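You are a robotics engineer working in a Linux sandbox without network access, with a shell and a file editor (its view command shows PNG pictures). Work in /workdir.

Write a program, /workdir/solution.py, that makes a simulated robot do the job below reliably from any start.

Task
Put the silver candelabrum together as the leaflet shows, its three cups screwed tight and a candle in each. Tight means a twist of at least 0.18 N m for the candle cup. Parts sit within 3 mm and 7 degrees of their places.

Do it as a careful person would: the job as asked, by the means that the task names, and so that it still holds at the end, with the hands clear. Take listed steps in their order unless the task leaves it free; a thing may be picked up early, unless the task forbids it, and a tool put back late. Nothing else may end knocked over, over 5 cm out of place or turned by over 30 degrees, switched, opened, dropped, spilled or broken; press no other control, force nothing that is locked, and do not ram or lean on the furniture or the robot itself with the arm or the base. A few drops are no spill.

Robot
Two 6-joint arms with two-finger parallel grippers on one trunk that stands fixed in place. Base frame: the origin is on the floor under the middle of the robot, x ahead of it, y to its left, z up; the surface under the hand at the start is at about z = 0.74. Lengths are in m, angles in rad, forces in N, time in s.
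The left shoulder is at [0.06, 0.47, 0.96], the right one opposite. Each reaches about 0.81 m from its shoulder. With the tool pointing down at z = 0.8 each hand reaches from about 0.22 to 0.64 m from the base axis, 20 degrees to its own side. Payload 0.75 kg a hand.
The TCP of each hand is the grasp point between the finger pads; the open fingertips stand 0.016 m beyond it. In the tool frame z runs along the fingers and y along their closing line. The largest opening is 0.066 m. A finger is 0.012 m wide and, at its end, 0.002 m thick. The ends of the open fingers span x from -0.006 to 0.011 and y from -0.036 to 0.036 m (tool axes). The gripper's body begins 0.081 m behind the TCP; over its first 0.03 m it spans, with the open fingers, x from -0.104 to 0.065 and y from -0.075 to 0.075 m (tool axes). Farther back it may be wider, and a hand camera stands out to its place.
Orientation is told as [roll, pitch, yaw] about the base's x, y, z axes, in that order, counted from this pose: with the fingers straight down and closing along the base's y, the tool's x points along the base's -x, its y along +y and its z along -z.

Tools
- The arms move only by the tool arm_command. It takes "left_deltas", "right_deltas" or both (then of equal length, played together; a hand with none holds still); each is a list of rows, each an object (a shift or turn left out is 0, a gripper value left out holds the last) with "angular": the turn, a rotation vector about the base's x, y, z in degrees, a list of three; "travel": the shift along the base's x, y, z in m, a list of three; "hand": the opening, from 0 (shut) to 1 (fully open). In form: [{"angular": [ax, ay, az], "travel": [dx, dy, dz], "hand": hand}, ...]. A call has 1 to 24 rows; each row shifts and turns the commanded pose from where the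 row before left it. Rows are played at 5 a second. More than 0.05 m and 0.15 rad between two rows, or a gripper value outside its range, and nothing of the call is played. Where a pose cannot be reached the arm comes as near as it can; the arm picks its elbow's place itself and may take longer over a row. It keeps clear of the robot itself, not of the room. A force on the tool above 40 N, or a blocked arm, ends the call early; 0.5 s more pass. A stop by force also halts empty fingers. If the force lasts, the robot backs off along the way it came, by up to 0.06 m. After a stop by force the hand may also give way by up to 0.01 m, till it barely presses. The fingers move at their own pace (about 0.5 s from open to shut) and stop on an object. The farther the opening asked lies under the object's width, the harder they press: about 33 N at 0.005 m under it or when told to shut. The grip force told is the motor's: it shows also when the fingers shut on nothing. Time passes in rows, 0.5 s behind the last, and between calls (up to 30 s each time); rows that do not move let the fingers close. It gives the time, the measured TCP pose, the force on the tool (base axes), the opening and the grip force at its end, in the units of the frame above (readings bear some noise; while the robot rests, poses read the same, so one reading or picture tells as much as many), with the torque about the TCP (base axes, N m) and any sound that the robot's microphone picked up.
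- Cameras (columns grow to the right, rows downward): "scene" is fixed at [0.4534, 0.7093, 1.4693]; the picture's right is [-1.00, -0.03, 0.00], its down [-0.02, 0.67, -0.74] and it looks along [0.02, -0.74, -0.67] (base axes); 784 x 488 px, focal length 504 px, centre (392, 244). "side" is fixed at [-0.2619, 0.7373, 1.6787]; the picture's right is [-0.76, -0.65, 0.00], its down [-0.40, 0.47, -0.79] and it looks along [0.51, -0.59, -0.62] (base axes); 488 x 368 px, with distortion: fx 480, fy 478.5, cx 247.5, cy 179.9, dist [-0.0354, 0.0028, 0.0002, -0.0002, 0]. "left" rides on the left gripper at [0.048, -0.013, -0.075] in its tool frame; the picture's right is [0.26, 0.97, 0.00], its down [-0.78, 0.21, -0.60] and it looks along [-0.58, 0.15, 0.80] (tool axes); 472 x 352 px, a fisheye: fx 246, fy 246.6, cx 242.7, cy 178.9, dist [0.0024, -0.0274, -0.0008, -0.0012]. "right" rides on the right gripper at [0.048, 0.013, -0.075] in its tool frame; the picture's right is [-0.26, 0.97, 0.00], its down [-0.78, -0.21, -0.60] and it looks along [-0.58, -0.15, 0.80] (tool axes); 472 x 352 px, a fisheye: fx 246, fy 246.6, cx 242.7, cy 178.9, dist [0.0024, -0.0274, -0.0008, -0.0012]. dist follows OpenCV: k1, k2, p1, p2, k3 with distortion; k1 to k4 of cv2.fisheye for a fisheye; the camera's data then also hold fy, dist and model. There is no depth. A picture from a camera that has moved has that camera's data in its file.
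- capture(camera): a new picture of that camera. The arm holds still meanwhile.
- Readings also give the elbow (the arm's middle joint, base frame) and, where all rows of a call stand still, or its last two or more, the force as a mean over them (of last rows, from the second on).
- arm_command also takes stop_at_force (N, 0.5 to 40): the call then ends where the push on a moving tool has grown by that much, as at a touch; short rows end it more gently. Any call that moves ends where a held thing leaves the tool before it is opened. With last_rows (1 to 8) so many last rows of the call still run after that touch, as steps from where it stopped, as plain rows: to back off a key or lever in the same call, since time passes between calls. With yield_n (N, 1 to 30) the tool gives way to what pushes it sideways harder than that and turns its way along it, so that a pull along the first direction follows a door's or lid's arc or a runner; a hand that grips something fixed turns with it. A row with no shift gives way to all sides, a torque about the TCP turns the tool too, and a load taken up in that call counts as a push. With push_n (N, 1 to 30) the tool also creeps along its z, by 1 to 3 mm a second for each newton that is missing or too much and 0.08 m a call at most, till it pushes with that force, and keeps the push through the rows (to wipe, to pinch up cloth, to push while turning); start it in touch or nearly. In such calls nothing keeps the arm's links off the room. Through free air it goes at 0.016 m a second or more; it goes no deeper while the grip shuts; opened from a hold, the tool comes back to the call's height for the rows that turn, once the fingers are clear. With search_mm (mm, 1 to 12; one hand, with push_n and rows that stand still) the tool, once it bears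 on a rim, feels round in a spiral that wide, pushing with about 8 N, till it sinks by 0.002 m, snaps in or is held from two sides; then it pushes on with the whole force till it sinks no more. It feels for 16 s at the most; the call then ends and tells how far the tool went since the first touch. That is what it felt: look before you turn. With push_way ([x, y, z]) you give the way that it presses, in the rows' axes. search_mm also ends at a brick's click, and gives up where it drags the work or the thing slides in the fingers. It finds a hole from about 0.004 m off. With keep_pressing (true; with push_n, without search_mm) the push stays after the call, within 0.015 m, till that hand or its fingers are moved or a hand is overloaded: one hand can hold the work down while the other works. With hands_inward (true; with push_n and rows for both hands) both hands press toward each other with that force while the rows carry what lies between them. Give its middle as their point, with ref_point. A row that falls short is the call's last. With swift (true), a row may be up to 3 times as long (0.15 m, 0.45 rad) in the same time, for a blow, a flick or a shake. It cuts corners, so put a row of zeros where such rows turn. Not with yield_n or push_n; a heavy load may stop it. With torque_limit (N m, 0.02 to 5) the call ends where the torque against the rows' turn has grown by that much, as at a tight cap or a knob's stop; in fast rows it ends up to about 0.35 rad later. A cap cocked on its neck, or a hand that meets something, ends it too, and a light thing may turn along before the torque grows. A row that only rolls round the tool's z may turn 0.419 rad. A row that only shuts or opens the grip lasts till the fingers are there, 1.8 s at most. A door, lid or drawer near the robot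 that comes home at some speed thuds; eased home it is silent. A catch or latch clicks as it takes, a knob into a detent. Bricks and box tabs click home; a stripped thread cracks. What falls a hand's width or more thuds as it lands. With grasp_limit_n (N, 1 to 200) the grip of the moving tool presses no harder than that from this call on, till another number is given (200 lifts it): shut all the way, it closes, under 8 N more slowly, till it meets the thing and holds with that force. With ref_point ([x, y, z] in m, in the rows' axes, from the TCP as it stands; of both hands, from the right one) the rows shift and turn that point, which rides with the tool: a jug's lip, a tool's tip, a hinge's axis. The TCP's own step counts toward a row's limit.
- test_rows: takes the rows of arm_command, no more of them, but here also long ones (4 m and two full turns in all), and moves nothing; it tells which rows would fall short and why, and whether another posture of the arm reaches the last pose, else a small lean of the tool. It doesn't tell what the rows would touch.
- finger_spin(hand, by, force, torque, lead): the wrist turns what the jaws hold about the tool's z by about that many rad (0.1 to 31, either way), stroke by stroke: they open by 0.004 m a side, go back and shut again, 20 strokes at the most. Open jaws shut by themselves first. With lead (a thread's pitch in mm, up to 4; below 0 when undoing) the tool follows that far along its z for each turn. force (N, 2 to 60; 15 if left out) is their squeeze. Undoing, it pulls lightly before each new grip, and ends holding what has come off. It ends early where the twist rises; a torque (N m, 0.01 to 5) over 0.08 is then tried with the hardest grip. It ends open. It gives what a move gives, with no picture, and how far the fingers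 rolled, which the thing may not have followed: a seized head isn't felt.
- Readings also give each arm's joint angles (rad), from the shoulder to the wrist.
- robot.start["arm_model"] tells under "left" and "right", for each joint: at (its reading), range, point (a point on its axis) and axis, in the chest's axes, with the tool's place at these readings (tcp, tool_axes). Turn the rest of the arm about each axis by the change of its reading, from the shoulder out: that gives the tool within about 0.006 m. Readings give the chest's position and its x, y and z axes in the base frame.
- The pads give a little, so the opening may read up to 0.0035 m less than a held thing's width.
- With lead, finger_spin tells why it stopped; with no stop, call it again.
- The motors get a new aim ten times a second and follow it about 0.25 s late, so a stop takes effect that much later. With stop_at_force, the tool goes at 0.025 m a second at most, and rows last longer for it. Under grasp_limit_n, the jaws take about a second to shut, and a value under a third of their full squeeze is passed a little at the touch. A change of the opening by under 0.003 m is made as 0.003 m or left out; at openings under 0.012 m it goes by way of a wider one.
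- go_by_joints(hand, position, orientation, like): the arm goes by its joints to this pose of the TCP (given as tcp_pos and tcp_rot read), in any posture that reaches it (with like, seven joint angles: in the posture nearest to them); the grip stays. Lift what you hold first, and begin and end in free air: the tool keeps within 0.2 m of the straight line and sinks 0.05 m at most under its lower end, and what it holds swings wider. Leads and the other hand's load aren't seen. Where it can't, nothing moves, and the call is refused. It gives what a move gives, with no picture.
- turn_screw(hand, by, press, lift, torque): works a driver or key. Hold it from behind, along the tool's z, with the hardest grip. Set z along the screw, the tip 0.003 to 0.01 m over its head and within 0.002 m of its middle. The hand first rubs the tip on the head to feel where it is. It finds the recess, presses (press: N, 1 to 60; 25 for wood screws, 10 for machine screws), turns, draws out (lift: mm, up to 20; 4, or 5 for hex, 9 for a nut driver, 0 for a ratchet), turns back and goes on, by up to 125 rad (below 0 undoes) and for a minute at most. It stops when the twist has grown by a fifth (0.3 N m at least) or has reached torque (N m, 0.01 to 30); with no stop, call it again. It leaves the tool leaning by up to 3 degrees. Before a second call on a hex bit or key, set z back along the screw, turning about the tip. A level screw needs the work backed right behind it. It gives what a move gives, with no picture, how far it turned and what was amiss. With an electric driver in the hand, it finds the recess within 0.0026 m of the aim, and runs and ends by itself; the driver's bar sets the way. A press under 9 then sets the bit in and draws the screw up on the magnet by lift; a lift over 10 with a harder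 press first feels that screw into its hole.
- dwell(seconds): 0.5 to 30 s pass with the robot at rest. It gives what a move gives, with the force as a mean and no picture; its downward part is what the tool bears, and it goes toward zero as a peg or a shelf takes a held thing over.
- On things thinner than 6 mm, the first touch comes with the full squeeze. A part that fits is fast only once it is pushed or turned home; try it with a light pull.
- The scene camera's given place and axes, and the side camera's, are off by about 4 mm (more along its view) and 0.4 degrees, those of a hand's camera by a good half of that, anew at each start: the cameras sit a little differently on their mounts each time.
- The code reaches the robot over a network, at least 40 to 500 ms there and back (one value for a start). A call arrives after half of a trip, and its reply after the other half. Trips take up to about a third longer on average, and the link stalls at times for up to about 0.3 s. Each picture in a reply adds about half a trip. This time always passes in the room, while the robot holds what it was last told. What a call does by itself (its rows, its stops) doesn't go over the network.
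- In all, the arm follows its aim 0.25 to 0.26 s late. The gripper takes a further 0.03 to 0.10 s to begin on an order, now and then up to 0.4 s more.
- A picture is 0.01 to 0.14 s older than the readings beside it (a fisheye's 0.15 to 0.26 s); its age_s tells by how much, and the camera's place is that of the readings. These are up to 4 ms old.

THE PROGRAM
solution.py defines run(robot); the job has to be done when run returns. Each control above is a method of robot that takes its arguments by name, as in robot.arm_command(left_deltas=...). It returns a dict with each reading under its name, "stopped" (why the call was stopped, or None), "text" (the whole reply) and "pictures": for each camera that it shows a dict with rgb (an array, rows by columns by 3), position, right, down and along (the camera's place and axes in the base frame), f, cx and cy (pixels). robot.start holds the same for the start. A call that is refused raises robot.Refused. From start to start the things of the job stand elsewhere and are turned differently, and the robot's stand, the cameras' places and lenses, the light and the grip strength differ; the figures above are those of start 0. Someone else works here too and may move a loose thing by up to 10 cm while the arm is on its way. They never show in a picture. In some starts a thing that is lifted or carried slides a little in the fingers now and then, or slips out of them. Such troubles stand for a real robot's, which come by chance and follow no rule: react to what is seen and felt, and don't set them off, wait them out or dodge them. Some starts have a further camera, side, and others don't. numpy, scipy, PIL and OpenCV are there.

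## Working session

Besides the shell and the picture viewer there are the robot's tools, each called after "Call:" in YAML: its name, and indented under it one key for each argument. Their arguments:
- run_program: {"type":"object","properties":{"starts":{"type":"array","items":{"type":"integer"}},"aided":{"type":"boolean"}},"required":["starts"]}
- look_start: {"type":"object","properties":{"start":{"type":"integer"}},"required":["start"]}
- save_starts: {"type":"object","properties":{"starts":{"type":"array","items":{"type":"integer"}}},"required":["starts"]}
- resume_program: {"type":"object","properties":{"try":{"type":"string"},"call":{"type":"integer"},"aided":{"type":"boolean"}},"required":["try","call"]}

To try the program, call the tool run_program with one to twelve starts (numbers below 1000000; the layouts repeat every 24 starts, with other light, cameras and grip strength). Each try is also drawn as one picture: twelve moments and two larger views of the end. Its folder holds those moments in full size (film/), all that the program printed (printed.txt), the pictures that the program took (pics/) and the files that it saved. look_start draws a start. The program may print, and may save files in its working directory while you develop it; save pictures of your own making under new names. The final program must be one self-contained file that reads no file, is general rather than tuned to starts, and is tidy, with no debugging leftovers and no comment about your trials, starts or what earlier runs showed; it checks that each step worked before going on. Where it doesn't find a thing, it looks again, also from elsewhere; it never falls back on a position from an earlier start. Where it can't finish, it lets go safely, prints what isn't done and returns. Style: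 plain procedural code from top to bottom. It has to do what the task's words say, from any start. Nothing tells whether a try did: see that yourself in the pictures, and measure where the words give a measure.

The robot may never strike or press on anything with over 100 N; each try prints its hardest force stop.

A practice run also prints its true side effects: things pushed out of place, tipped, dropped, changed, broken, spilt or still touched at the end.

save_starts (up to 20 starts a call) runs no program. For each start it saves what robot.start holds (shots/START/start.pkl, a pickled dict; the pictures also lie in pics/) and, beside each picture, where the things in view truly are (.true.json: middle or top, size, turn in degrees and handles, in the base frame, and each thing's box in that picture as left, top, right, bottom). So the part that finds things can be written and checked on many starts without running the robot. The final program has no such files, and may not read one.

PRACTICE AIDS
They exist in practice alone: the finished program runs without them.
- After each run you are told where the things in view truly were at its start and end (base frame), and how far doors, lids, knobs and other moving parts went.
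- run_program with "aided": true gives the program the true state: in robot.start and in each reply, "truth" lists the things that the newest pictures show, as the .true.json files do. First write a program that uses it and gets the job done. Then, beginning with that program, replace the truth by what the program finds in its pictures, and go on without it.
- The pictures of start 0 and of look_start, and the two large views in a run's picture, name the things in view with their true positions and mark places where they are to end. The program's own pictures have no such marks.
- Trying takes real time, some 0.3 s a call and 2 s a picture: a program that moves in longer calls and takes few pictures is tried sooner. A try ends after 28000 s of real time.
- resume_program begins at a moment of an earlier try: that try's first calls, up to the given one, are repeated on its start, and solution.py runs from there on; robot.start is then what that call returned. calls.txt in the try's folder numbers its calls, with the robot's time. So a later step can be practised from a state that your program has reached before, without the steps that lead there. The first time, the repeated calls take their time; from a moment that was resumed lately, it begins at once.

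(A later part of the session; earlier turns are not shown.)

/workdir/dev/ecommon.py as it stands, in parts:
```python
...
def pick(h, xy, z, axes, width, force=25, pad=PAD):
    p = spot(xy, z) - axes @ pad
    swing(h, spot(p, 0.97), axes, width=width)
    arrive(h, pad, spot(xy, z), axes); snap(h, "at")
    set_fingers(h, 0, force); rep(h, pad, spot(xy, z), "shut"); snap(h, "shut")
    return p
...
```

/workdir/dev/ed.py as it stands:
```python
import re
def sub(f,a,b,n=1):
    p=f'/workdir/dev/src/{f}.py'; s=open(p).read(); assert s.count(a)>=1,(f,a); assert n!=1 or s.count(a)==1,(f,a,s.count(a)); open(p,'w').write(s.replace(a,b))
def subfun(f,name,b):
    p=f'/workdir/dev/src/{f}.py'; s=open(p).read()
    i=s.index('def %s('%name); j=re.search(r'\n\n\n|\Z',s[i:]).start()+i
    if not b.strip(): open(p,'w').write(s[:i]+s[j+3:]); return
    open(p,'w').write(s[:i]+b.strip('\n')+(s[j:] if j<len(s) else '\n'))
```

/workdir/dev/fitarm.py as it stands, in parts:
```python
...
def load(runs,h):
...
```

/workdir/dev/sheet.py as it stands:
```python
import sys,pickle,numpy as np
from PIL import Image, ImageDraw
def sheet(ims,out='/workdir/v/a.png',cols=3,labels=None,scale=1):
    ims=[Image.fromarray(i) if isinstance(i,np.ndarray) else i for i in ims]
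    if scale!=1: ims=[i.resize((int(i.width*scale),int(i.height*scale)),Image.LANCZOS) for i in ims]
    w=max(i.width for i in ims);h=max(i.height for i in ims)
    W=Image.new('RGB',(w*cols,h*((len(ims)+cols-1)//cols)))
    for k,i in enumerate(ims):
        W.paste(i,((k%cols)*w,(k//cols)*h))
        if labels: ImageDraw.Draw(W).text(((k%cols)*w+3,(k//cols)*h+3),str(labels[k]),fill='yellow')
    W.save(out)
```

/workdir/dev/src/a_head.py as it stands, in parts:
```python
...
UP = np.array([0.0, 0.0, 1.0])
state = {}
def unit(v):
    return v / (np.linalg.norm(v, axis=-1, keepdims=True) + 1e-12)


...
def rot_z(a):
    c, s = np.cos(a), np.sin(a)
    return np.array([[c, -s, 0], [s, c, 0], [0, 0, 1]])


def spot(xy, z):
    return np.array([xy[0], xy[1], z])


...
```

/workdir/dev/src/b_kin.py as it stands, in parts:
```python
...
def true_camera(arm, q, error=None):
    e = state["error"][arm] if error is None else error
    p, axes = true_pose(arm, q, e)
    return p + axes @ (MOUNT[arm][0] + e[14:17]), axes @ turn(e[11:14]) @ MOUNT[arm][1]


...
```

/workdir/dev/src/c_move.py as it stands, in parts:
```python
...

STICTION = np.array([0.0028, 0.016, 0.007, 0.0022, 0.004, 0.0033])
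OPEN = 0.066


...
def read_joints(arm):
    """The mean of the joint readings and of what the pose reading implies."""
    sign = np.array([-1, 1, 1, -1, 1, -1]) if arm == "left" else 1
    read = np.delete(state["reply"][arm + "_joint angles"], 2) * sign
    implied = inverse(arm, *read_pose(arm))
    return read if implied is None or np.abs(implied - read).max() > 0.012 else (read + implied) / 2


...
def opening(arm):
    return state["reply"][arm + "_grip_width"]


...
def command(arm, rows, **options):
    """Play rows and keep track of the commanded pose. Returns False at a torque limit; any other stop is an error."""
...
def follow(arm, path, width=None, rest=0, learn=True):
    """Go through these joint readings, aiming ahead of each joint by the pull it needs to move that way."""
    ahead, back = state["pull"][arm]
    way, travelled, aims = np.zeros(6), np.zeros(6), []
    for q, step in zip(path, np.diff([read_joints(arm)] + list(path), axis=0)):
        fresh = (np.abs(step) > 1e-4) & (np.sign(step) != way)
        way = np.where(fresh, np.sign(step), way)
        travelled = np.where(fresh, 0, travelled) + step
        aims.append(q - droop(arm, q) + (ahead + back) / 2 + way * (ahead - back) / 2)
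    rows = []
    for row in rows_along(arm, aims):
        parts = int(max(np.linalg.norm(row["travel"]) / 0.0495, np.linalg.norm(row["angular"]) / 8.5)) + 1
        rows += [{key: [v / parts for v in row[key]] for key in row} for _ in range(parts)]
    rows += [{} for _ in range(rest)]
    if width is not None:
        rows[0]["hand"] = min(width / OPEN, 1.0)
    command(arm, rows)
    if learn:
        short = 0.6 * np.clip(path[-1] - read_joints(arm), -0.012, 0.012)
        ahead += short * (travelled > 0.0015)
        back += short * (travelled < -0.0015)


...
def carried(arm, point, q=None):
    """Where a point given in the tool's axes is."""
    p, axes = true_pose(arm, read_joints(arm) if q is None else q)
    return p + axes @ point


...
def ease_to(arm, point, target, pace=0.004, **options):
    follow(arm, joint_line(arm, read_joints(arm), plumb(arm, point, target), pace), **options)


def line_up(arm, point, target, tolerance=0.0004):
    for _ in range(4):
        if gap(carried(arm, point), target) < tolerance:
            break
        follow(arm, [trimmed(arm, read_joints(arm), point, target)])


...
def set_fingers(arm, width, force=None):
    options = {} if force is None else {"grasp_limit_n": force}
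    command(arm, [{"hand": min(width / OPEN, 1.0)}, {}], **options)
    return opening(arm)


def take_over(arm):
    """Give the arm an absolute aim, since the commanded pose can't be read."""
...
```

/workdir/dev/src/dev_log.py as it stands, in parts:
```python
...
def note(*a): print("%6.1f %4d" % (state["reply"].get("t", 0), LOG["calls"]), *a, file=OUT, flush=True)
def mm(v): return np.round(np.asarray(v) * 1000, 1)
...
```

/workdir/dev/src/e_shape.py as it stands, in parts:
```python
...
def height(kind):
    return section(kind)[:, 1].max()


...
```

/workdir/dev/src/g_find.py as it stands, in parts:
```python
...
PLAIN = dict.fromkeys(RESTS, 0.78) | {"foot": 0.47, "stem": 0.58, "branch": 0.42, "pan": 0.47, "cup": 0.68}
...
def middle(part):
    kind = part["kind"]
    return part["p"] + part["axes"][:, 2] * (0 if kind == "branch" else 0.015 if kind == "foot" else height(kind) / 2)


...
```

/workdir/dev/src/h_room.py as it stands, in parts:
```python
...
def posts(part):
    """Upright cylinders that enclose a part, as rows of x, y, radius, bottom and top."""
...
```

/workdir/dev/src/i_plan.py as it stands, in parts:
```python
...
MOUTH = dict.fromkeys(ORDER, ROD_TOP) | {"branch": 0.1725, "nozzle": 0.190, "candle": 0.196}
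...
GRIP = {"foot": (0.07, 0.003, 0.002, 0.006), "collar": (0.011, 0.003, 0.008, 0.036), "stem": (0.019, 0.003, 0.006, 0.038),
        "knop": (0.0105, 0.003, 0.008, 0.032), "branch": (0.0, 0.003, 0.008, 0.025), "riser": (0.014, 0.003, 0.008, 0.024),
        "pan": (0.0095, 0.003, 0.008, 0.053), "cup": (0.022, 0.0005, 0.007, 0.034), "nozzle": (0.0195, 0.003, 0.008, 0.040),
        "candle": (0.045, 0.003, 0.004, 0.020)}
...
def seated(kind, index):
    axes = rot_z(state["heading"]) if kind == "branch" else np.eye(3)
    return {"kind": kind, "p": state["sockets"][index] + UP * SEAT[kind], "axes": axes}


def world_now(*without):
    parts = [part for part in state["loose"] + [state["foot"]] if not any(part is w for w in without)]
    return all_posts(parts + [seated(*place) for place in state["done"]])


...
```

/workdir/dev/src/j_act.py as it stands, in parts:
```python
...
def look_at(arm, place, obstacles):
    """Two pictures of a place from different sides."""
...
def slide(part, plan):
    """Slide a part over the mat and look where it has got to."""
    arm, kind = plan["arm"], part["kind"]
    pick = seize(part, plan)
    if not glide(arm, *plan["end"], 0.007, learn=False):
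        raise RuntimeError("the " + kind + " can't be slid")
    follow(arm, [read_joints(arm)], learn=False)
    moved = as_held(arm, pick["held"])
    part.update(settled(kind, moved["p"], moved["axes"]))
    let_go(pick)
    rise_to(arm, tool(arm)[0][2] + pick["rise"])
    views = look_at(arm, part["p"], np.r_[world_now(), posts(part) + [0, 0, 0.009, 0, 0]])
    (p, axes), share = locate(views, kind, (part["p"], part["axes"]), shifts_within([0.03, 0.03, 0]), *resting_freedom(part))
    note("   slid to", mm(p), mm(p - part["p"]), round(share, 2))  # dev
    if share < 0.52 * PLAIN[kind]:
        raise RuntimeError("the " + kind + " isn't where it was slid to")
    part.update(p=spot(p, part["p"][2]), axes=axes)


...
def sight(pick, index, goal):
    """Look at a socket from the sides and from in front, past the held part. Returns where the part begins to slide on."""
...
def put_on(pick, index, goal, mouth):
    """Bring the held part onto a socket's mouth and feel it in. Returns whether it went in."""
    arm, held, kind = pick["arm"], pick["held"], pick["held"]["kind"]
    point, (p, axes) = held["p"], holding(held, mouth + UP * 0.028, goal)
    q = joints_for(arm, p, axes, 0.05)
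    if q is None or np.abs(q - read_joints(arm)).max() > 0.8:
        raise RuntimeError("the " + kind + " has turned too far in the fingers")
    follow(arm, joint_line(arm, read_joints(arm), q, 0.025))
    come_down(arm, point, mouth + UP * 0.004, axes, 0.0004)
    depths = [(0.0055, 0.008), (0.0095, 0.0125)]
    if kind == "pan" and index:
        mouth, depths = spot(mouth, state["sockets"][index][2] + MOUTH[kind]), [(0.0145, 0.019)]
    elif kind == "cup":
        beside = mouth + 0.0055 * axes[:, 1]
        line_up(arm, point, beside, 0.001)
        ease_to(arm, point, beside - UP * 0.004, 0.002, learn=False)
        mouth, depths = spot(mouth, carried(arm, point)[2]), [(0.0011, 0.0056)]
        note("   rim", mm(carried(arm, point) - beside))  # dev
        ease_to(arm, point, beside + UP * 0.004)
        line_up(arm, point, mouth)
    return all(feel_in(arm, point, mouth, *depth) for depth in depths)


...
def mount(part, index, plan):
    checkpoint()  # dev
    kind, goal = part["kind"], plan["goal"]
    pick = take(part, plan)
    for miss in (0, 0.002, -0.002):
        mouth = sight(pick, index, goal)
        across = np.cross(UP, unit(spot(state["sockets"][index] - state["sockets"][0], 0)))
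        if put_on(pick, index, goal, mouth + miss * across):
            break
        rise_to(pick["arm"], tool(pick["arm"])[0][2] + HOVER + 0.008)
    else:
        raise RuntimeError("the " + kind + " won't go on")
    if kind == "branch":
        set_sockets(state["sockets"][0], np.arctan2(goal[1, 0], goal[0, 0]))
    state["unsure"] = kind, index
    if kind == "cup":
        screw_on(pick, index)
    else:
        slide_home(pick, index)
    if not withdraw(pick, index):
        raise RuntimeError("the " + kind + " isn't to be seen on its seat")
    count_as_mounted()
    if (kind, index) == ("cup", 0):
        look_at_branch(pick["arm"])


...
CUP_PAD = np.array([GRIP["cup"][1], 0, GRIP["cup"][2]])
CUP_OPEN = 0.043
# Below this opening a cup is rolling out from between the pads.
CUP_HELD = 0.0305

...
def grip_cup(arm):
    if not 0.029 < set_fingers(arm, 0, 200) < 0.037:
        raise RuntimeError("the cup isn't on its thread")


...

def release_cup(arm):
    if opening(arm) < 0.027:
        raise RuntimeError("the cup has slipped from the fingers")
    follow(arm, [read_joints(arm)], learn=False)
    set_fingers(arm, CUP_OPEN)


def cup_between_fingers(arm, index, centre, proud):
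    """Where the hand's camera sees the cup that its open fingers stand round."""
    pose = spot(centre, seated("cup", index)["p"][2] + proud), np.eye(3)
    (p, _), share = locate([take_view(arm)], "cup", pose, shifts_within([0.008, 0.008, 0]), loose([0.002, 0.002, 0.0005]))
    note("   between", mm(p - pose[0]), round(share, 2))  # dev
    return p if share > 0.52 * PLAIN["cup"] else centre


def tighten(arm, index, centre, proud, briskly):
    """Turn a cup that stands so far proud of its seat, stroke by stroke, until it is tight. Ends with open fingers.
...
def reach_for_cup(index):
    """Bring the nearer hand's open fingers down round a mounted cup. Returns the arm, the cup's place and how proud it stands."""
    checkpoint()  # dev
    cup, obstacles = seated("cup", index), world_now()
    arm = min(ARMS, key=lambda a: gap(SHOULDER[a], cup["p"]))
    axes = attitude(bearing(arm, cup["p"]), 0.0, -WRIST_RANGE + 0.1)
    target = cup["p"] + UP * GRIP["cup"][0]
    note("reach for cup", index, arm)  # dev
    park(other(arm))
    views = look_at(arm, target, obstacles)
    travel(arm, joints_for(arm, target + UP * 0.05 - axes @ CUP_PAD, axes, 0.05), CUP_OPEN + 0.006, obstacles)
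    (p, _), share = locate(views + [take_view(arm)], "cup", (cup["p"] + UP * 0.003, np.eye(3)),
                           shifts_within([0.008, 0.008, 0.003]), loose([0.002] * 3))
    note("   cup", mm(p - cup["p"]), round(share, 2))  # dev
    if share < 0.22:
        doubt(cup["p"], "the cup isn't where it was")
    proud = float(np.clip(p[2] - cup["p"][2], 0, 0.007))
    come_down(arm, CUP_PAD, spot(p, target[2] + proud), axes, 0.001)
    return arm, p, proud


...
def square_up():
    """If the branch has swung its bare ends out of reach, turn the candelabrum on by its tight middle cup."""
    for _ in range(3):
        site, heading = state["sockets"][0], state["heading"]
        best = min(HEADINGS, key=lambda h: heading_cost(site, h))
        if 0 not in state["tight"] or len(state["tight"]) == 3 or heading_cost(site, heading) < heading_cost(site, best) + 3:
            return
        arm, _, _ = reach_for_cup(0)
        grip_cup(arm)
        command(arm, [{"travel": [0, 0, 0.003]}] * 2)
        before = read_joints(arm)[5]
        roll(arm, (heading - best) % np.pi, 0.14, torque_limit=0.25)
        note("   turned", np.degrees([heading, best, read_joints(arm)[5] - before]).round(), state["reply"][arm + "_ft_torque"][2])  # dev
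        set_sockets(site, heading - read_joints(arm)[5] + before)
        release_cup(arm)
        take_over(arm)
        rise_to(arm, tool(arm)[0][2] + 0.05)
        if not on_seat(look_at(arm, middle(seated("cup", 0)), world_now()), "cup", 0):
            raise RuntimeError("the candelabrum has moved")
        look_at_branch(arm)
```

```bash
cd /workdir && grep -n -A8 "take branch" runs/031_start99/out.txt | head -60; python3 - <<'EOF'
import pickle, numpy as np
np.set_printoptions(precision=1, suppress=True, linewidth=200)
L=pickle.load(open('/workdir/runs/031_start99/log.pkl','rb'))
for k,c in list(L['ckpt'].items())[:14]:
    print(k, *[1000*c['pull'][a].ravel() for a in ('left','right')])
EOF
cat runs/031_start99/calls.txt | sed -n 1,5p
```

```text
127: 801.2  359 take branch [586.7 220.5 753.7] left ('faces', -90, -20, -90) 2.7
128- 812.5  362    there [ 1.8  1.  -0.2] 0.34
129- 823.0  370    down [ -1.4  -0.3 -13.1]
130- 824.5  371    gripped 0.0179 23.8
131- 842.7  379    hold [-3.3  0.2 -7.7] -1.9 0.36
132- 842.7  379    sight (-4, 1) rod [-0.9  1.3  0.4] 0.43
133- 854.4  387    down [-0.2 -0.2  1.3]
134- 857.1  388    feel 0.0 [-0.4  0.  -0.9]
135- 861.0  389    feel 0.0016 [-1.1 -2.1 -2.1]
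--
168:1119.7  516 take branch [587.3 222.4 752.1] left ('faces', -90, -20, 90) 2.4
169-1147.8  518    there [ 0.5  2.  -0.7] 0.44
170-1159.7  526    down [ 0.2 -0.1 -3.6]
171-1161.2  527    gripped 0.0179 23.9
172-1180.0  535    hold [3.3 0.1 1.7] -3.7 0.32
173-1180.0  535    sight (-4, 1) rod [-2.2  2.   1.3] 0.37
174-1187.2  539    down [-0.1 -0.2 -0.5]
175-1189.7  540    feel 0.0 [ 1.  -0.2 -0.6]
176-1193.6  541    feel 0.0016 [ 1.5 -1.2 -3. ]
76 [  6.1  13.4   6.2   3.5   1.8   2.3  -9.  -13.5 -10.8  -0.3  -3.8 -14.4] [ -2.3  19.5   0.3   1.8   5.7  -3.2  -1.5  -8.4 -18.3   1.1  -2.3   2.1]
92 [  6.1  13.4   6.2   3.5   1.8   2.3  -9.  -13.5 -10.8  -0.3  -3.8 -14.4] [ -1.   18.   -6.9   5.7   6.6  -1.   -3.6 -13.2 -17.9   0.5   3.4  -1.1]
109 [  6.1  13.4   6.2   3.5   1.8   2.3  -9.  -13.5 -10.8  -0.3  -3.8 -14.4] [ -0.8  16.3   1.6   7.7  10.4   1.2  -3.1 -14.3 -19.8  -3.6  -1.4   7.9]
128 [  6.1  13.4   6.2   3.5   1.8   2.3  -9.  -13.5 -10.8  -0.3  -3.8 -14.4] [ -0.7  21.2  -8.8   4.1   8.5  -0.1  -3.2 -15.  -19.2  -3.8   4.8  -7.5]
144 [  6.1  13.4   6.2   3.5   1.8   2.3  -9.  -13.5 -10.8  -0.3  -3.8 -14.4] [ -0.8  21.5  -4.9   3.7  11.3  -1.7  -1.5 -16.3 -24.5  -3.    0.5 -14.8]
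159 [  6.1  13.4   6.2   3.5   1.8   2.3  -9.  -13.5 -10.8  -0.3  -3.8 -14.4] [  0.3  25.  -10.5   2.8  11.8  -5.7  -5.6 -18.7 -16.5  -0.3  -1.8  -7.4]
249 [  8.   13.9   5.9   1.4   5.3   6.4  -4.5 -14.1 -11.   -4.6  -5.2  -1.6] [  6.1  14.3  10.2   2.3   3.7   7.6  -6.  -10.1  -8.   -2.6 -10.3  -2.2]
279 [  8.   13.9   5.9   1.4   5.3   6.4  -4.5 -14.1 -11.   -4.6  -5.2  -1.6] [  3.6  16.8   4.3  -0.6  -0.3   5.5  -2.3 -21.2  -9.3  -7.8  -1.3  -1.9]
323 [ -0.5  19.2   5.9  -4.3  -5.6   8.   -4.8 -29.6  -2.9 -16.2  -9.9  -1.1] [  3.6  16.8   4.2   0.5   0.3   5.5  -7.  -14.   -9.3  -7.8  -1.3  -6.9]
359 [ -1.7  19.2  12.4  -1.8  -6.9   8.   -4.8 -22.4  -2.9 -16.2  -9.9  -4.8] [  3.2  17.3   5.7  -1.3   3.3   2.9  -4.  -19.4 -11.   -4.8  -5.2  -0.2]
516 [ 13.9  21.3   8.5   2.1  -4.1  10.4  -3.7 -12.9  -8.1  -4.8  -7.   -4.8] [ -2.1  15.7   8.1   0.6   5.    1.6   1.9  -9.9 -14.2   0.5  -9.1   5.6]
552 [  5.   16.9   6.    7.2   7.4   4.2  -4.3 -26.8  -4.8  -3.   -5.   -8.2] [ -2.1  15.7   8.1   0.6   5.    1.6   1.9  -9.9 -14.2   0.5  -9.1   5.6]
580 [  4.9  18.1   9.2  -4.6   4.6   5.6  -0.6 -27.6  -8.  -10.7 -10.9   1.9] [ -2.1  15.7   8.1   0.6   5.    1.6   1.9  -9.9 -14.2   0.5  -9.1   5.6]
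605 [  7.   18.1   2.   -2.1   1.8   5.6  -0.6 -20.4  -8.  -10.7 -10.9   3.3] [  2.9  16.5   7.1   1.9  -0.1   2.2  -1.1 -22.5  -7.   -2.8  -8.4  -3.3]
1 0.9 s go_by_joints
2 2.0 s go_by_joints
3 3.3 s arm_command
4 5.3 s arm_command
5 10.2 s arm_command
```

```bash
cd /workdir && grep -h "   down" runs/03[01]_*/out.txt | sed 's/.*\[//; s/\]//' | python3 -c "
import sys, numpy as np
A=np.array([[float(x) for x in l.split()] for l in sys.stdin])
print(len(A)); print(np.percentile(A[:,2],[0,0.5,1,5,25,50,75,95,99,100])); print(np.percentile(np.hypot(A[:,0],A[:,1]),[50,75,95,99,100])); print(A[np.abs(A[:,2])>2.5])
"
```

```text
585
[-13.1    -4.596  -3.7    -1.8    -0.8    -0.1     0.5     1.4     3.348
   7.8  ]
[0.5        0.72111026 1.61058563 2.         2.56124969]
[[ -2.3  -1.   -5.8]
 [ -0.   -1.6   3.3]
 [ -0.    0.4   3.6]
 [  0.3  -0.1  -3.1]
 [  0.3   0.    2.9]
 [ -1.1  -0.2   2.7]
 [  1.    0.3   7.8]
 [ -0.7  -0.1  -3.1]
 [ -2.   -1.6  -3.6]
 [ -0.7  -0.7  -3.1]
 [ -0.6  -0.1  -2.9]
 [  0.4   0.3  -4.1]
 [ -0.5  -0.6  -3.7]
 [ -0.2  -0.9   3.6]
 [ -1.    1.1  -5.7]
 [  0.5   1.4   2.6]
 [  0.1   1.3   4.2]
 [  0.1  -0.2  -2.6]
 [  1.8   0.6  -4.5]
 [ -1.4  -0.3 -13.1]
 [ -0.3  -0.2   5. ]
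 [ -0.2  -0.4   5.2]
 [  0.2  -0.1  -3.6]
 [ -1.9  -0.2  -3.7]
 [  0.   -0.1  -3.2]]
```

```bash
cd /workdir && python3 dev/stat4.py 24 2>&1 | cut -c1-260 | head -50; cat dev/stat3.py | head -30
```

```text
24 37 ('faces',-90,20,90) hold [-1.2  0.2 -0.8] 0.1 0.33 | (-2, 2) [-0.3  0.8 -0.3] 0.51 | -7.0 b1 b3 | los,lat [-0.3  0.6] q [1.5 1.1]
25 30 ('flanks',-160,30) hold [1.5 0.  2.5] 6.6 0.15 | (-3, 3) [ 0.6 -0.3 -0.3] 0.34 | -3.6 b5 b8 b13 b15 | los,lat [ 0.9 -2.7] q [1.1 0.9]
25 30 ('faces',-90,-20,90) hold [-1.2  0.1 -0.4] -0.4 0.14 | (-3, 3) [-0.7  0.1  0.5] 0.31 | -6.3 b6 | los,lat [0.8 1.3] q [2.  1.3]
25 50 ('faces',-90,20,90) hold [-0.1  0.6  2.3] 0.0 0.28 | (-1, 4) [-0.1 -1.4  0.7] 0.53 | -9.6 b-1 b1 | los,lat [-0.2 -0.6] q [1.2 1.3]
26 49 ('faces',-90,0,-90) hold [-0.5  0.2 -0.5] 0.2 0.39 | (-4, 1) [-1.1 -0.6 -0.9] 0.4 | -9.4 b-1 | los,lat [0.  0.1] q [1.3 1.4]
26 52 ('faces',-90,20,90) hold [ 0.9  0.3 -0.5] -0.2 0.34 | (-1, 4) [-0.4  0.4  0.9] 0.55 | -7.1 b1 b-0 | los,lat [-0.7  0.4] q [1.3 1.3]
26 53 ('faces',-90,35,90) hold [-1.2 -0.2 -0.7] -0.7 0.27 | (-2, 3) [-0.5  0.7  0.8] 0.56 | -2.6 -12.8 b-1 b-0 | los,lat [-2.3  0.4] q [1.6 1.1]
29 56 ('faces',-90,20,90) hold [-0.8  0.5 -1.1] -0.6 0.28 | (-1, 4) [-1.3  0.5  0.7] 0.51 | -3.2 -9.1 b14 b9 b13 | los,lat [-0.5  0.5] q [1.3 1.3]
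29 58 ('faces',-90,20,90) hold [-0.   0.2 -0.6] 0.2 0.32 | (-1, 4) [-0.7 -0.   0.4] 0.58 | -6.8 b2 b3 | los,lat [0.1 0.1] q [1.3 1.3]
29 59 ('faces',-90,20,90) hold [-2.8  0.   0.7] 0.3 0.36 | (-1, 4) [0.4 0.1 0.6] 0.56 | -8.0 b1 b2 | los,lat [ 0.3 -0.6] q [1.3 1.3]
29 60 ('faces',-90,20,90) hold [-0.1  0.2 -0. ] 1.2 0.27 | (-2, 2) [ 0.1 -0.2 -0.6] 0.52 | -0.6 -11.9 b2 b1 | los,lat [-1.6 -0.6] q [1.4 1.1]
29 62 ('faces',-90,0,-90) hold [-2.3  0.  -1. ] 1.1 0.31 | (-4, 1) [ 0.1  0.3 -0.5] 0.34 | -3.0 -6.5 b7 | los,lat [-0.  -0.5] q [1.2 1.4]
29 62 ('faces',-90,-35,90) hold [0.1 0.5 0.8] -0.2 0.26 | (-2, 4) [-1.3  0.7 -0.4] 0.44 | -7.5 b1 b0 | los,lat [0.4 0.8] q [1.7 1.5]
30 63 ('faces',-90,0,90) hold [-0.7  0.3 -0.8] 0.2 0.38 | (0, 4) [-1.2 -0.1  0.4] 0.5 | -7.3 -13.7 b1 b1 | los,lat [ 0.3 -0.2] q [1.  1.4]
30 64 ('faces',-90,-35,-90) hold [ 1.1  0.3 -0.5] -1.1 0.31 | (-4, 1) [-0.4 -0.3 -0.6] 0.34 | -8.9 -12.9 b1 | los,lat [0.1 0.4] q [1.2 1.4]
30 68 ('faces',-90,20,90) hold [ 0.3  0.1 -1. ] -0.8 0.3 | (-1, 4) [-0.5 -0.2  0. ] 0.63 | -1.2 -10.9 -12.3 b4 b2 | los,lat [0.2 1.1] q [1.3 1.3]
30 79 ('faces',-90,-35,-90) hold [-0.5  0.   0. ] -0.1 0.34 | (-3, 2) [-0.  -0.1 -1.7] 0.45 | -7.3 -12.7 b-2 b-0 | los,lat [-0.5  0.6] q [1.6 1.2]
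30 83 ('faces',-90,20,90) hold [ 0.2 -0.   1. ] 0.3 0.25 | (-2, 2) [ 0.4 -0.7  0.4] 0.34 | -1.8 -11.0 -11.2 b2 b3 | los,lat [-2.   1.9] q [1.6 1.1]
31 66 ('faces',-90,20,90) hold [-0.2 -0.2  0.3] 0.7 0.28 | (-1, 4) [ 0.7 -0.5 -1.1] 0.52 | -7.2 -10.5 b2 b1 | los,lat [-0.1 -0.1] q [1.2 1.4]
31 67 ('faces',-90,0,90) hold [-4.2  0.1  0.9] 0.7 0.3 | (-1, 4) [-0.5 -0.1  1.1] 0.52 | -1.6 -11.6 -11.6 b1 | los,lat [ 1.  -0.6] q [1.2 1.4]
31 69 ('faces',-90,-20,-90) hold [-0.1 -0.  -0.4] -0.8 0.26 | (-4, 2) [-0.7  0.7 -0.5] 0.25 | -8.1 -12.7 b-1 b-0 | los,lat [0.5 0.1] q [1.4 1.3]
31 70 ('faces',-90,0,90) hold [-0.1  0.2 -0.4] 0.4 0.33 | (-1, 4) [-0.3  0.4  1.2] 0.52 | -7.5 -10.7 b-0 b1 | los,lat [ 1.2 -0.2] q [1.1 1.4]
31 71 ('faces',-90,20,90) hold [-1.6 -0.1 -0.7] 0.1 0.34 | (-2, 2) [ 1.4 -0.7 -0.2] 0.6 | -2.9 -7.1 -4.6 -9.9 b18 b20 | los,lat [ 0.8 -0.4] q [1.5 1.2]
31 71 ('faces',-90,-35,90) hold [-0.1 -0.1 -0.4] -0.4 0.24 | (-3, 3) [0.5 0.1 0.1] 0.36 | -6.9 -12.4 b1 | los,lat [-0.2 -0.2] q [2.1 1.3]
31 99 ('faces',-90,-20,-90) hold [-3.3  0.2 -7.7] -1.9 0.36 | (-4, 1) [-0.9  1.3  0.4] 0.43 | -0.9 -2.1 -4.2 -2.1 | los,lat [-3.3 -2.4] q [1.3 1.3]
31 99 ('faces',-90,-20,-90) hold [-0.1 -0.   0.2] 1.3 0.39 | (-3, 1) [ 0.2 -0.5 -2.7] 0.36 | -1.6 -1.8 -2.1 -2.8 | los,lat [-3.3 -2.7] q [1.3 1.2]
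31 99 ('faces',-90,-20,-90) hold [ 0.   0.  -0.1] 0.3 0.39 | (-4, 1) [ 0.2  0.  -4. ] 0.38 | -1.0 -1.8 -2.4 4.6 | los,lat [-3.  -2.9] q [1.3 1.2]
31 99 ('faces',-90,-20,90) hold [3.3 0.1 1.7] -3.7 0.32 | (-4, 1) [-2.2  2.   1.3] 0.37 | -0.6 -3.0 -7.5 -7.6 -12.0 b1 | los,lat [1. 0.] q [1.2 1.3]
import re,glob,collections,numpy as np,sys
lo=int(sys.argv[1]) if len(sys.argv)>1 else 24
A=collections.defaultdict(list)
for f in sorted(glob.glob('runs/0[2-9][0-9]_*/out.txt')):
    if int(f[5:8])<lo: continue
    tag=f[6:8]+'.'+f.split('start')[1].split('/')[0]; kind=None; fe=[]
    def flush():
        if fe:
            if max(s for s,_ in fe)>0 or (kind not in('cup','pan') and fe[0][1]>-6): print(tag,call,kind,grip,fe,sl)
            else: A[kind].append(fe[0][1]); A[kind+'2']+= [z for _,z in fe[1:2]]
    for l in open(f):
        w=l.split()
        if len(w)<3: continue
        if w[2]=='take': flush(); kind=w[3]; fe=[]; sl=[]; call=w[1]; grip=l[l.index('('):l.index(')')+1]
        if w[2]=='feel': fe.append((float(w[3])*1000,float(l.replace(']','').split()[-1])))
        if w[2]=='slid' and w[3]!='to' and w[3][0]!='[': sl.append(round(float(w[3])-float(w[4])))
    flush()
for k,v in A.items():
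    if v: print(k,len(v),np.percentile(v,[0,10,50,90,100]).round(1))
```

```bash
cd /workdir && cp -r dev/src dev/src_031 && python3 - <<'EOF'
exec(open('dev/ed.py').read())
sub('c_move','''STICTION = np.array([0.0028, 0.016, 0.007, 0.0022, 0.004, 0.0033])
OPEN = 0.066
''','''# How far each joint's aim must lead it before it moves, and by how much that may differ as it is learnt.
STICTION = np.array([0.0028, 0.016, 0.007, 0.0022, 0.004, 0.0033])
STICTION_PLAY = np.array([0.005, 0.012, 0.011, 0.006, 0.007, 0.006])
OPEN = 0.066
# Where a part is tried round a mouth: along the camera's line of sight first, where the mouth's place is least sure.
TAPS = 0.0018 * np.array([(0, 0), (-1, 0), (1, 0), (-0.5, 0.9), (0.5, -0.9), (0.5, 0.9), (-0.5, -0.9), (-1.9, 0), (1.9, 0)])
''')
sub('c_move','''        ahead += short * (travelled > 0.0015)
        back += short * (travelled < -0.0015)
''','''        for pull, sign in ((ahead, 1), (back, -1)):
            pull += short * (sign * travelled > 0.0015)
            pull[:] = np.clip(pull, sign * STICTION - STICTION_PLAY, sign * STICTION + STICTION_PLAY)
''')
subfun('c_move','feel_in','''
def sinks(arm, point, place, least, aim):
    """Aim a point of the tool some way below a place. Returns whether it got at least so far below it."""
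    ease_to(arm, point, place - UP * aim, 0.002, learn=False)
    note("   feel", least, mm(carried(arm, point) - place))  # dev
    return carried(arm, point)[2] < place[2] - least


def feel_in(arm, point, mouth, depths):
    """Tap a held part's opening on and round a mouth until it sinks in by each of these depths."""
    x, y, _ = mouth - true_camera(arm, read_joints(arm))[0]
    for tap in TAPS:
        place = mouth + rot_z(np.arctan2(y, x))[:, :2] @ tap
        if tap.any():
            note("   tap", mm(tap))  # dev
            ease_to(arm, point, spot(carried(arm, point), place[2] + 0.005))
        line_up(arm, point, place)
        if all(sinks(arm, point, place, *depth) for depth in depths):
            return True
    return False
''')
sub('c_move','''    for _ in range(3):
        ease_to(arm, point, target)
        if abs(carried(arm, point)[2] - target[2]) < 0.0015:
            break
    line_up(arm, point, target, tolerance)
''','''    for attempt in range(5):
        ease_to(arm, point, target)
        if attempt > 1 or abs(carried(arm, point)[2] - target[2]) < 0.0015:
            line_up(arm, point, target, tolerance)
            if abs(carried(arm, point)[2] - target[2]) < 0.0025:
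                break
''')
sub('j_act','''    depths = [(0.0055, 0.008), (0.0095, 0.0125)]
    if kind == "pan" and index:
        mouth, depths = spot(mouth, state["sockets"][index][2] + MOUTH[kind]), [(0.0145, 0.019)]
''','''    depths = np.array([(0.0036, 0.008), (0.0085, 0.0125)])
    if kind == "pan" and index:
        depths = np.array([(0.0145, 0.019)]) + mouth[2] - state["sockets"][index][2] - MOUTH[kind]
''')
sub('j_act','''        mouth, depths = spot(mouth, carried(arm, point)[2]), [(0.0011, 0.0056)]
        note("   rim", mm(carried(arm, point) - beside))  # dev
        ease_to(arm, point, beside + UP * 0.004)
        line_up(arm, point, mouth)
    return all(feel_in(arm, point, mouth, *depth) for depth in depths)
''','''        depths = np.array([(0.0011, 0.0056)]) + mouth[2] - carried(arm, point)[2]
        note("   rim", mm(carried(arm, point) - beside))  # dev
        ease_to(arm, point, beside + UP * 0.004)
    return feel_in(arm, point, mouth, depths)
''')
sub('j_act','''    for miss in (0, 0.002, -0.002):
        mouth = sight(pick, index, goal)
        across = np.cross(UP, unit(spot(state["sockets"][index] - state["sockets"][0], 0)))
        if put_on(pick, index, goal, mouth + miss * across):
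            break
''','''    for _ in range(3):
        mouth = sight(pick, index, goal)
        if pick["grip"][0][0] == "faces" and pick["held"]["p"][2] < 0.0175:
            raise RuntimeError("the fingers cover the branch's bore")
        if put_on(pick, index, goal, mouth):
            break
''')
sub('j_act','''    views = look_at(arm, part["p"], np.r_[world_now(), posts(part) + [0, 0, 0.009, 0, 0]])
''','''    views = look_at(arm, middle(part), np.r_[world_now(), posts(part) + [0, 0, 0.04, 0, 0]])
''')
EOF
grep -n "def middle" -A4 dev/src/*.py; grep -n "def height" -A4 dev/src/*.py; grep -n "slid to" runs/03[01]_*/out.txt | cut -c1-150; grep -B12 -A3 "force" runs/031_start67/out.txt | cut -c1-200 | head -60
```

```text
dev/src/g_find.py:131:def middle(part):
dev/src/g_find.py-132-    kind = part["kind"]
dev/src/g_find.py-133-    return part["p"] + part["axes"][:, 2] * (0 if kind == "branch" else 0.015 if kind == "foot" else height(kind) / 2)
dev/src/g_find.py-134-
dev/src/g_find.py-135-
dev/src/e_shape.py:34:def height(kind):
dev/src/e_shape.py-35-    return section(kind)[:, 1].max()
dev/src/e_shape.py-36-
dev/src/e_shape.py-37-
dev/src/e_shape.py-38-def radius(kind):
runs/030_start63/out.txt:28: 267.4  125    slid to [361.7 -80.3 740.6] [ 0.3 -0.5  0.6] 0.63
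runs/030_start64/out.txt:20: 219.4  110    slid to [357.2 -80.7 740.6] [-6.   0.3  0.6] 0.46
runs/030_start68/out.txt:20: 250.7  108    slid to [370.  -53.7 740.3] [ 3.9 -1.1  0.3] 0.58
runs/030_start75/out.txt:20: 212.1  108    slid to [398.3 -69.5 740.6] [-0.3 -1.8  0.6] 0.57
runs/030_start79/out.txt:82: 557.4  277    slid to [359.1 -56.9 740.6] [ 1.2 -2.4  0.6] 0.59
runs/030_start79/out.txt:112: 680.8  347    slid to [630.4 290.6 752.7] [-3.7 -0.9  0.2] 0.2
runs/030_start79/out.txt:127:    raise RuntimeError("the " + kind + " isn't where it was slid to")
runs/030_start79/out.txt:128:RuntimeError: the branch isn't where it was slid to
runs/030_start83/out.txt:12: 229.3   92    slid to [360.5 -83.4 740. ] [ 0.6 -5.   0. ] 0.62
runs/031_start66/out.txt:28: 263.6  127    slid to [372.  -71.7 739.2] [ 4.3 -1.  -0.8] 0.58
runs/031_start67/out.txt:80:1202.6  474    slid to [348.5 -77.4 740.1] [0.2 0.8 0.1] 0.52
runs/031_start69/out.txt:28: 265.4  132    slid to [353.  -44.  740.8] [ 3.1 -0.7  0.8] 0.54
runs/031_start70/out.txt:75: 542.4  247    slid to [358.5 -82.2 740. ] [ 1.3 -2.6  0. ] 0.48
runs/031_start71/out.txt:36: 285.9  149    slid to [364.6 -78.4 740.7] [ 2.6 -0.4  0.7] 0.58
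runs/031_start99/out.txt:20: 251.5  109    slid to [394.9 -64.1 740.2] [0.2 4.1 0.2] 0.61
 469.3  184 take cup [286.9 -70.9 740.2] right ('full', 20) 0.2
 491.4  188    there [-0.4 -0.  -0.1] 0.43
 497.5  191    down [-0.1  0.6 -0.8]
 499.1  192    gripped 0.032 23.0
 501.5  193 set down cup [ 450. -450.  740.]
 513.0  196    hold [-0.5  0.4  0.2] -0.5 0.51
 521.5  201    down [-0.9 -0.3 -0.6]
 526.9  204 CKPT cpu 146
 526.9  204 take foot [513.8  38.7 740. ] left ('rod', 55, 23) 1.0
 540.9  208    there [ 1.8  0.5 -0. ] 0.53
 548.9  212    down [ 0.2  0.4 -1.9]
 550.5  213    gripped 0.004 23.3
 572.1  221 left 18 {} stopped in row 12 (left hand): the force on the tool passed its limit at 40 N (the readings are from after the stop); the commanded pose is now the measured one []
 572.1  221 MISHAP Traceback (most recent call last):
  File "solution.py", line 2181, in run
    set_up_foot()
--
    views = look_at(arm, part["p"], np.r_[world_now(), posts(part) + [0, 0, 0.009, 0, 0]])
  File "solution.py", line 1546, in look_at
    travel(arm, q, OPEN, obstacles)
    ~~~~~~^^^^^^^^^^^^^^^^^^^^^^^^^
  File "solution.py", line 1519, in travel
    follow(arm, path, None if held else width, rest=2)
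    ~~~~~~^^^^^^^^^^^^^^^^^^^^^^^^^^^^^^^^^^^^^^^^^^^^
  File "solution.py", line 204, in follow
    command(arm, rows)
    ~~~~~~~^^^^^^^^^^^
  File "solution.py", line 179, in command
    raise RuntimeError(reply["stopped"] or "a pose was out of reach")
RuntimeError: stopped in row 12 (left hand): the force on the tool passed its limit at 40 N (the readings are from after the stop); the commanded pose is now the measured one

 734.1  296 found [('knop', [228.9, 171.5], 1.0, 0.75), ('riser', [368.9, 60.7], 1.0, 0.79), ('cup', [450.5, -449.5], 1.0, 0.72), ('stem', [521.3, 459.4], 1.0, 0.62), ('candle', [489.2, -539.8], 1.0, 
 910.6  364 found [('knop', [229.1, 171.4], 1.0, 0.79), ('collar', [240.3, 67.8], 1.0, 0.75), ('riser', [369.0, 60.7], 1.0, 0.81), ('stem', [521.2, 459.6], 1.0, 0.68), ('cup', [560.8, -262.6], 1.0, 0.
```

```bash
cd /workdir && python3 - <<'EOF'
exec(open('dev/ed.py').read())
sub('j_act','''look_at(arm, middle(part), np.r_[world_now(), posts(part) + [0, 0, 0.04, 0, 0]])''','''look_at(arm, part["p"] + UP * height(kind) / 2, np.r_[world_now(), posts(part) + [0, 0, 0.06, 0, 0]])''')
subfun('j_act','release_cup','''
def release_cup(arm, level):
    """Loosen the fingers, bring them back up to a level should they have slid down into the pan, and open them wide."""
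    if opening(arm) < 0.027:
        raise RuntimeError("the cup has slipped from the fingers")
    state["holding"] = None
    set_fingers(arm, CUP_OPEN)
    if carried(arm, CUP_PAD)[2] < level - 0.002:
        ease_to(arm, CUP_PAD, spot(carried(arm, CUP_PAD), level))
    set_fingers(arm, OPEN)
''')
EOF
sed -n '/^def tighten/,/^def reach_for_cup/p' dev/src/j_act.py >/dev/null; grep -n "stroke\|started\|snug" runs/031_start66/out.txt | head -50 | cut -c1-160
```

```text
180: 943.5  497    started [-2.6  2.  -3.1] 0.05 0.0318
181: 956.6  503    stroke True 2.81 0.06 0.0318 [-0.4  0.9  1. ] [0.7 4.2 0.4]
182: 968.6  510    stroke True 2.78 0.03 0.0316 [-0.7 -0.4 -2. ] [-0.8 -0.1 -5.8]
183: 982.6  517    stroke True 2.79 0.07 0.032 [0.1 0.1 1.3] [-0.1  2.2  1.1]
184: 996.4  524    stroke True 2.78 0.06 0.0324 [-0.5  1.   0.5] [ 0.2  1.3 -4.3]
185:1012.7  534    stroke True 2.8 0.08 0.0316 [-2.2 -0.8  1.2] [-1.4  0.5 -0.3]
188:1036.7  543    stroke False 2.48 -0.13 0.0316 [-1.   0.3  0.9] [-0.6  2.7 -1.5]
189:1038.5  545      snug 2.519 0.23 0.0316 [370.5 -66.4 923.2]
190:1039.3  546      snug 2.581 0.26 0.0316 [370.5 -66.3 923.2]
191:1040.1  547      snug 2.647 0.27 0.0316 [370.4 -66.3 923.2]
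192:1040.9  548      snug 2.724 0.3 0.0316 [370.6 -66.1 922.9]
193:1041.9  549      snug 2.795 0.28 0.0316 [370.4 -65.9 923. ]
194:1042.8  550      snug 2.861 0.27 0.0316 [370.5 -65.9 923. ]
196:1052.0  558    stroke False -2.8 0.01 0.0324 [-0.2  0.3 -1.3] [-0.   0.5 -1.7]
197:1053.8  560      snug -2.749 0.28 0.0324 [370.3 -65.4 921.8]
198:1054.7  561      snug -2.684 0.36 0.0324 [370.3 -65.4 921.7]
212:1119.8  603    started [ 1.3  0.4 -1.6] 0.05 0.0316
213:1130.5  608    stroke True 2.8 0.05 0.0324 [-1.1 -1.   1.7] [-0.2 -0.5  2.6]
214:1141.7  614    stroke True 2.79 0.05 0.0316 [ 0.9 -0.  -0.6] [ 1.   0.2 -1.8]
215:1155.2  623    stroke True 2.8 0.05 0.0316 [-1.4 -0.9  0.4] [ 0.4 -1.9  0. ]
216:1166.4  629    stroke True 2.8 -0.01 0.0324 [ 0.6 -0.9  0.6] [ 1.8 -1.8  0.8]
217:1180.2  635    stroke True 2.8 0.07 0.0318 [ 0.3 -0.6  1.4] [ 0.7 -1.1  1.4]
220:1203.7  647    stroke False 2.03 -0.27 0.0316 [-0.  -0.1  0. ] [ 0.1 -2.   0.3]
221:1204.5  648      snug 2.049 0.38 0.0316 [ 436.9 -146.4  903.2]
222:1205.3  649      snug 2.116 0.43 0.0316 [ 436.4 -146.3  903.2]
234:1264.2  686    started [-0.  -0.  -1.2] 0.06 0.0314
235:1276.3  693    stroke True 2.81 0.04 0.0324 [0.1 0.  2.6] [0.3 0.3 2.3]
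236:1287.6  699    stroke True 2.8 0.02 0.032 [-0.6 -0.   0.6] [-0.7 -0.1 -0.7]
237:1301.6  707    stroke True 2.79 0.03 0.0316 [ 0.2  0.7 -0.1] [ 0.5  1.9 -0.1]
238:1312.8  713    stroke True 2.8 0.03 0.0322 [-0.9 -0.1 -0.9] [-2.2 -1.7 -1.7]
239:1328.4  722    stroke True 2.8 0.03 0.0324 [-0.7 -0.3  1.6] [0.7 1.9 1.9]
242:1349.2  732    stroke False 1.99 -0.33 0.0316 [-0.3 -0.   1.5] [1.8 0.5 1.4]
243:1350.0  733      snug 2.009 0.4 0.0316 [308.7   9.  904.3]
244:1350.8  734      snug 2.075 0.48 0.0316 [308.3   9.2 904.3]
```

```bash
cd /workdir && python3 - <<'EOF'
exec(open('dev/ed.py').read())
subfun('j_act','release_cup','''
def release_cup(arm, level):
    """Loosen the fingers, bring them back up to a level should they have slid down into the pan, and open them wide."""
    if opening(arm) < 0.027:
        raise RuntimeError("the cup has slipped from the fingers")
    state["holding"] = None
    follow(arm, [read_joints(arm)], learn=False)
    set_fingers(arm, CUP_OPEN)
    take_over(arm)
    if carried(arm, CUP_PAD)[2] < level - 0.002:
        ease_to(arm, CUP_PAD, spot(carried(arm, CUP_PAD), level))
    set_fingers(arm, OPEN)
''')
sub('j_act','''        release_cup(arm)
        if not free:
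            take_over(arm)
        if peak''','''        release_cup(arm, target[2])
        if peak''')
sub('j_act','''    state["holding"] = None
    set_fingers(arm, CUP_OPEN)
    tighten(arm, index, centre, 0.0065, True)
    pick["held"].update(p=CUP_PAD + UP * GRIP["cup"][0])
''','''    release_cup(arm, seated("cup", index)["p"][2] + CUP_PROUD + GRIP["cup"][0])
    tighten(arm, index, centre, CUP_PROUD, True)
    pick.update(open=OPEN, held=dict(pick["held"], p=CUP_PAD + UP * GRIP["cup"][0]))
''')
sub('j_act','''CUP_OPEN = 0.043
''','''CUP_OPEN = 0.043
CUP_PROUD = 0.0065
''')
sub('j_act','''axes, 0.05), CUP_OPEN + 0.006, obstacles)''','''axes, 0.05), OPEN, obstacles)''')
sub('j_act','''    return p if share > 0.52 * PLAIN["cup"] else centre''','''    return p if share > 0.25 else centre''')
sub('j_act','''        arm, _, _ = reach_for_cup(0)
        grip_cup(arm)
        command(arm, [{"travel": [0, 0, 0.003]}] * 2)
        before = read_joints(arm)[5]
''','''        arm, _, _ = reach_for_cup(0)
        grip_cup(arm)
        place, before = carried(arm, CUP_PAD), read_joints(arm)[5]
        ease_to(arm, CUP_PAD, place + UP * 0.008, learn=False)
''')
sub('j_act','''        release_cup(arm)
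        take_over(arm)
        rise_to''','''        ease_to(arm, CUP_PAD, spot(carried(arm, CUP_PAD), place[2]), learn=False)
        release_cup(arm, place[2])
        rise_to''')
EOF
cat /tmp/v7.py; cat dev/lib.py | head -60; grep -n "found\|MISHAP\|Error" runs/031_start69/out.txt | cut -c1-600 | head
```

```text
exec(open('/workdir/dev/lib.py').read())
L=load_log('031_start99')
for c in sorted(L['ckpt']):
    if c<520: print(c,L['ckpt'][c]['pull']['left'][:,1:3].ravel().round(3),L['ckpt'][c]['pull']['right'][:,1:3].ravel().round(3))
L=load_log('031_start69'); state['tried']=[]
print(mm(state['sockets']),np.degrees(state['heading']),[[round(gap(s,SHOULDER[a]),3) for a in ARMS] for s in state['sockets']])
for part,i,plan in assignment('cup'): print(mm(part['p']),i,plan['total'],[(k['arm'],k['grip'][0],round(k['cost'],1)) for k in pickups(part,world_now(part))][:5])
import sys,pickle,json,glob
sys.path.insert(0,'/workdir/dev')
for f in ('a_head','b_kin','c_move','d_see','e_shape','f_survey','g_find','h_room','i_plan','j_act','k_main'): exec(open(f'/workdir/dev/src/{f}.py').read())
import vis
from sheet import sheet
np.set_printoptions(precision=4, suppress=True, linewidth=200)
CAL=pickle.load(open('/workdir/dev/cal.pkl','rb'))
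def truecam(l,s):
    c=vis.camera(l['pic']); h=l['cam']
    if h in ARMS:
        state['reply']=l['r']; q=read_joints(h); c['o'],c['R']=true_camera(h,q,CAL[s,h]); c['q']=q
    return c
def ortho(c,o,u,v,nu,nv,res):
    a,b=np.meshgrid((np.arange(nu)-nu/2+.5)*res,(nv/2-.5-np.arange(nv))*res)
    P=o+a[...,None]*u+b[...,None]*v
    return np.clip(vis.sample(c['img'],vis.project(c,P)),0,255).astype(np.uint8)
def grid(im,res,step=0.01):
    im=im.copy(); nv,nu=im.shape[:2]; k=step/res
    for i in range(-40,41):
        for j in range(-40,41):
            x,y=int(round(nu/2+i*k)),int(round(nv/2+j*k))
            if 0<=x<nu and 0<=y<nv: cv2.circle(im,(x,y),2 if i%5==0 and j%5==0 else 1,(255,0,255) if i and j else (0,255,255),-1)
    return im
def note(*a): print(*a)
def mm(v): return np.round(np.asarray(v) * 1000, 1)
def view_of(l):
    state['reply']=l['r']; return make_view(l['cam'],l['pic'])
def use_cal(s): state['error']={h:CAL[s,h].copy() for h in ARMS}
def overlay(view,kind,pose,flanks=True,size=220,half=None):
    pts,_,_=visible_edges(view,kind,*pose,flanks)
    if not len(pts): return np.zeros((size,size,3),np.uint8)
    uv=project(view,pose[0]+pts@pose[1].T); c=(uv.max(0)+uv.min(0))/2; h=half or max((uv.max(0)-uv.min(0)).max()*0.65,12); k=size/(2*h)
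    M=np.array([[k,0,size/2-k*c[0]],[0,k,size/2-k*c[1]]]); im=cv2.warpAffine(np.clip(255*(view['rgb']/255)**.8,0,255).astype(np.uint8),M,(size,size),flags=cv2.INTER_CUBIC)
    for u in uv@M[:,:2].T+M[:,2]: cv2.circle(im,(int(u[0]*4),int(u[1]*4)),4,(255,0,255),-1,cv2.LINE_AA,2)
    return im
def load_survey(run,cal=None):
    L=pickle.load(open(f'/workdir/runs/{run}/log.pkl','rb')); state['mat']={}
    state['error']=cal or {h:np.zeros(17) for h in ARMS}
    V=[view_of(l) for l in L if l['cam'] in ARMS][:32]
    for h in ARMS: learn_mat(h,[v for v in V if v['arm']==h])
    T={}
    for l in L[:33]:
        for t in l['truth'] or []: T.setdefault((t['name'],tuple(t['centre'])),t)
    return V,list(T.values())
def kind_of(t): return [k for k in list(SECTION)+['branch'] if k in t['name'].split()[-1]][0] if t['name'].split()[-1] in list(SECTION)+['branch'] else None
CAL2=pickle.load(open('/workdir/dev/cal2.pkl','rb'))
def cal_survey(s): return load_survey(f'012_start{s}',{h:CAL2[s,h].copy() for h in ARMS})
def top(a): return np.ascontiguousarray(a[::-1,::-1])
def load_log(run):
    L=pickle.load(open(f'/workdir/runs/{run}/log.pkl','rb')); state.update(L.get('state',{})); return L
def log_view(L,i,rec=None):
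    v=L['views'][i]; view=dict(v,rgb=cv2.imdecode(v['png'],1))
    view['origin'],view['axes']=true_camera(v['arm'],v['q']); view['clear']=clear_of_fingers(view,v['width'])
    if rec: view['origin'],view['axes']=rec[1],rec[2]; view['clear']=np.unpackbits(rec[3]).reshape(352,472).astype(np.float32)
    return view
def gam(a): return np.clip(255*(np.asarray(a)/255)**.8,0,255).astype(np.uint8)
def fit_views(L,f): return [log_view(L,r[0],r) for r in f['views']]
def show_fits(L,a,b,size=300):
    ims=[];names=[]
    for f in L['fits']:
5: 125.8   76 found [('knop', [304.9, 451.6], 1.0, 0.81), ('riser', [482.4, 14.4], 1.0, 0.79), ('cup', [444.5, 133.7], 1.0, 0.75), ('nozzle', [330.7, -318.1], 1.0, 0.85), ('candle', [513.7, -252.2], 1.0, 0.84), ('nozzle', [440.9, -223.9], 1.0, 0.84), ('cup', [669.2, -39.4], 1.0, 0.77), ('collar', [493.0, 204.5], 1.0, 0.64), ('candle', [502.6, -105.2], 1.0, 0.75), ('stem', [354.7, 535.1], 1.0, 0.57), ('pan', [617.5, -298.5], 1.0, 0.53), ('candle', [563.3, -133.8], 1.0, 0.7), ('cup', [287.4, -162.8], 1.0, 0.69), ('pan', [406.7, -19.3], 1.0, 0.44), ('pan', [320.2, 138.0], 1.0, 0.42), ('nozzle', [
147: 738.6  391 MISHAP Traceback (most recent call last):
152:    raise RuntimeError("a " + kind + " is missing or out of reach")
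153:RuntimeError: a cup is missing or out of reach
156: 859.4  465 found [('candle', [513.8, -252.6], 1.0, 0.83), ('nozzle', [440.9, -224.1], 1.0, 0.87), ('cup', [444.5, 133.6], 1.0, 0.69), ('cup', [568.8, -418.6], 1.0, 0.72), ('nozzle', [330.4, -318.4], 1.0, 0.79), ('candle', [502.8, -105.1], 1.0, 0.72), ('cup', [669.9, -39.5], 1.0, 0.69), ('candle', [563.5, -134.0], 1.0, 0.71), ('nozzle', [333.8, 262.0], 1.0, 0.63), ('foot', [353.3, -44.4], 1.0, 0.48)]
157: 859.4  465 MISHAP Traceback (most recent call last):
162:    raise RuntimeError("a " + kind + " is missing or out of reach")
163:RuntimeError: a cup is missing or out of reach
166: 992.8  535 found [('cup', [568.8, -418.2], 1.0, 0.75), ('cup', [444.4, 133.7], 1.0, 0.69), ('candle', [513.9, -252.2], 1.0, 0.8), ('nozzle', [330.5, -318.5], 1.0, 0.81), ('nozzle', [440.9, -224.0], 1.0, 0.81), ('cup', [670.2, -39.2], 1.0, 0.71), ('candle', [502.5, -104.8], 1.0, 0.69), ('candle', [563.2, -133.5], 1.0, 0.69), ('nozzle', [333.8, 261.9], 1.0, 0.62), ('foot', [353.0, -44.3], 1.0, 0.5)]
167: 992.8  535 MISHAP Traceback (most recent call last):
```

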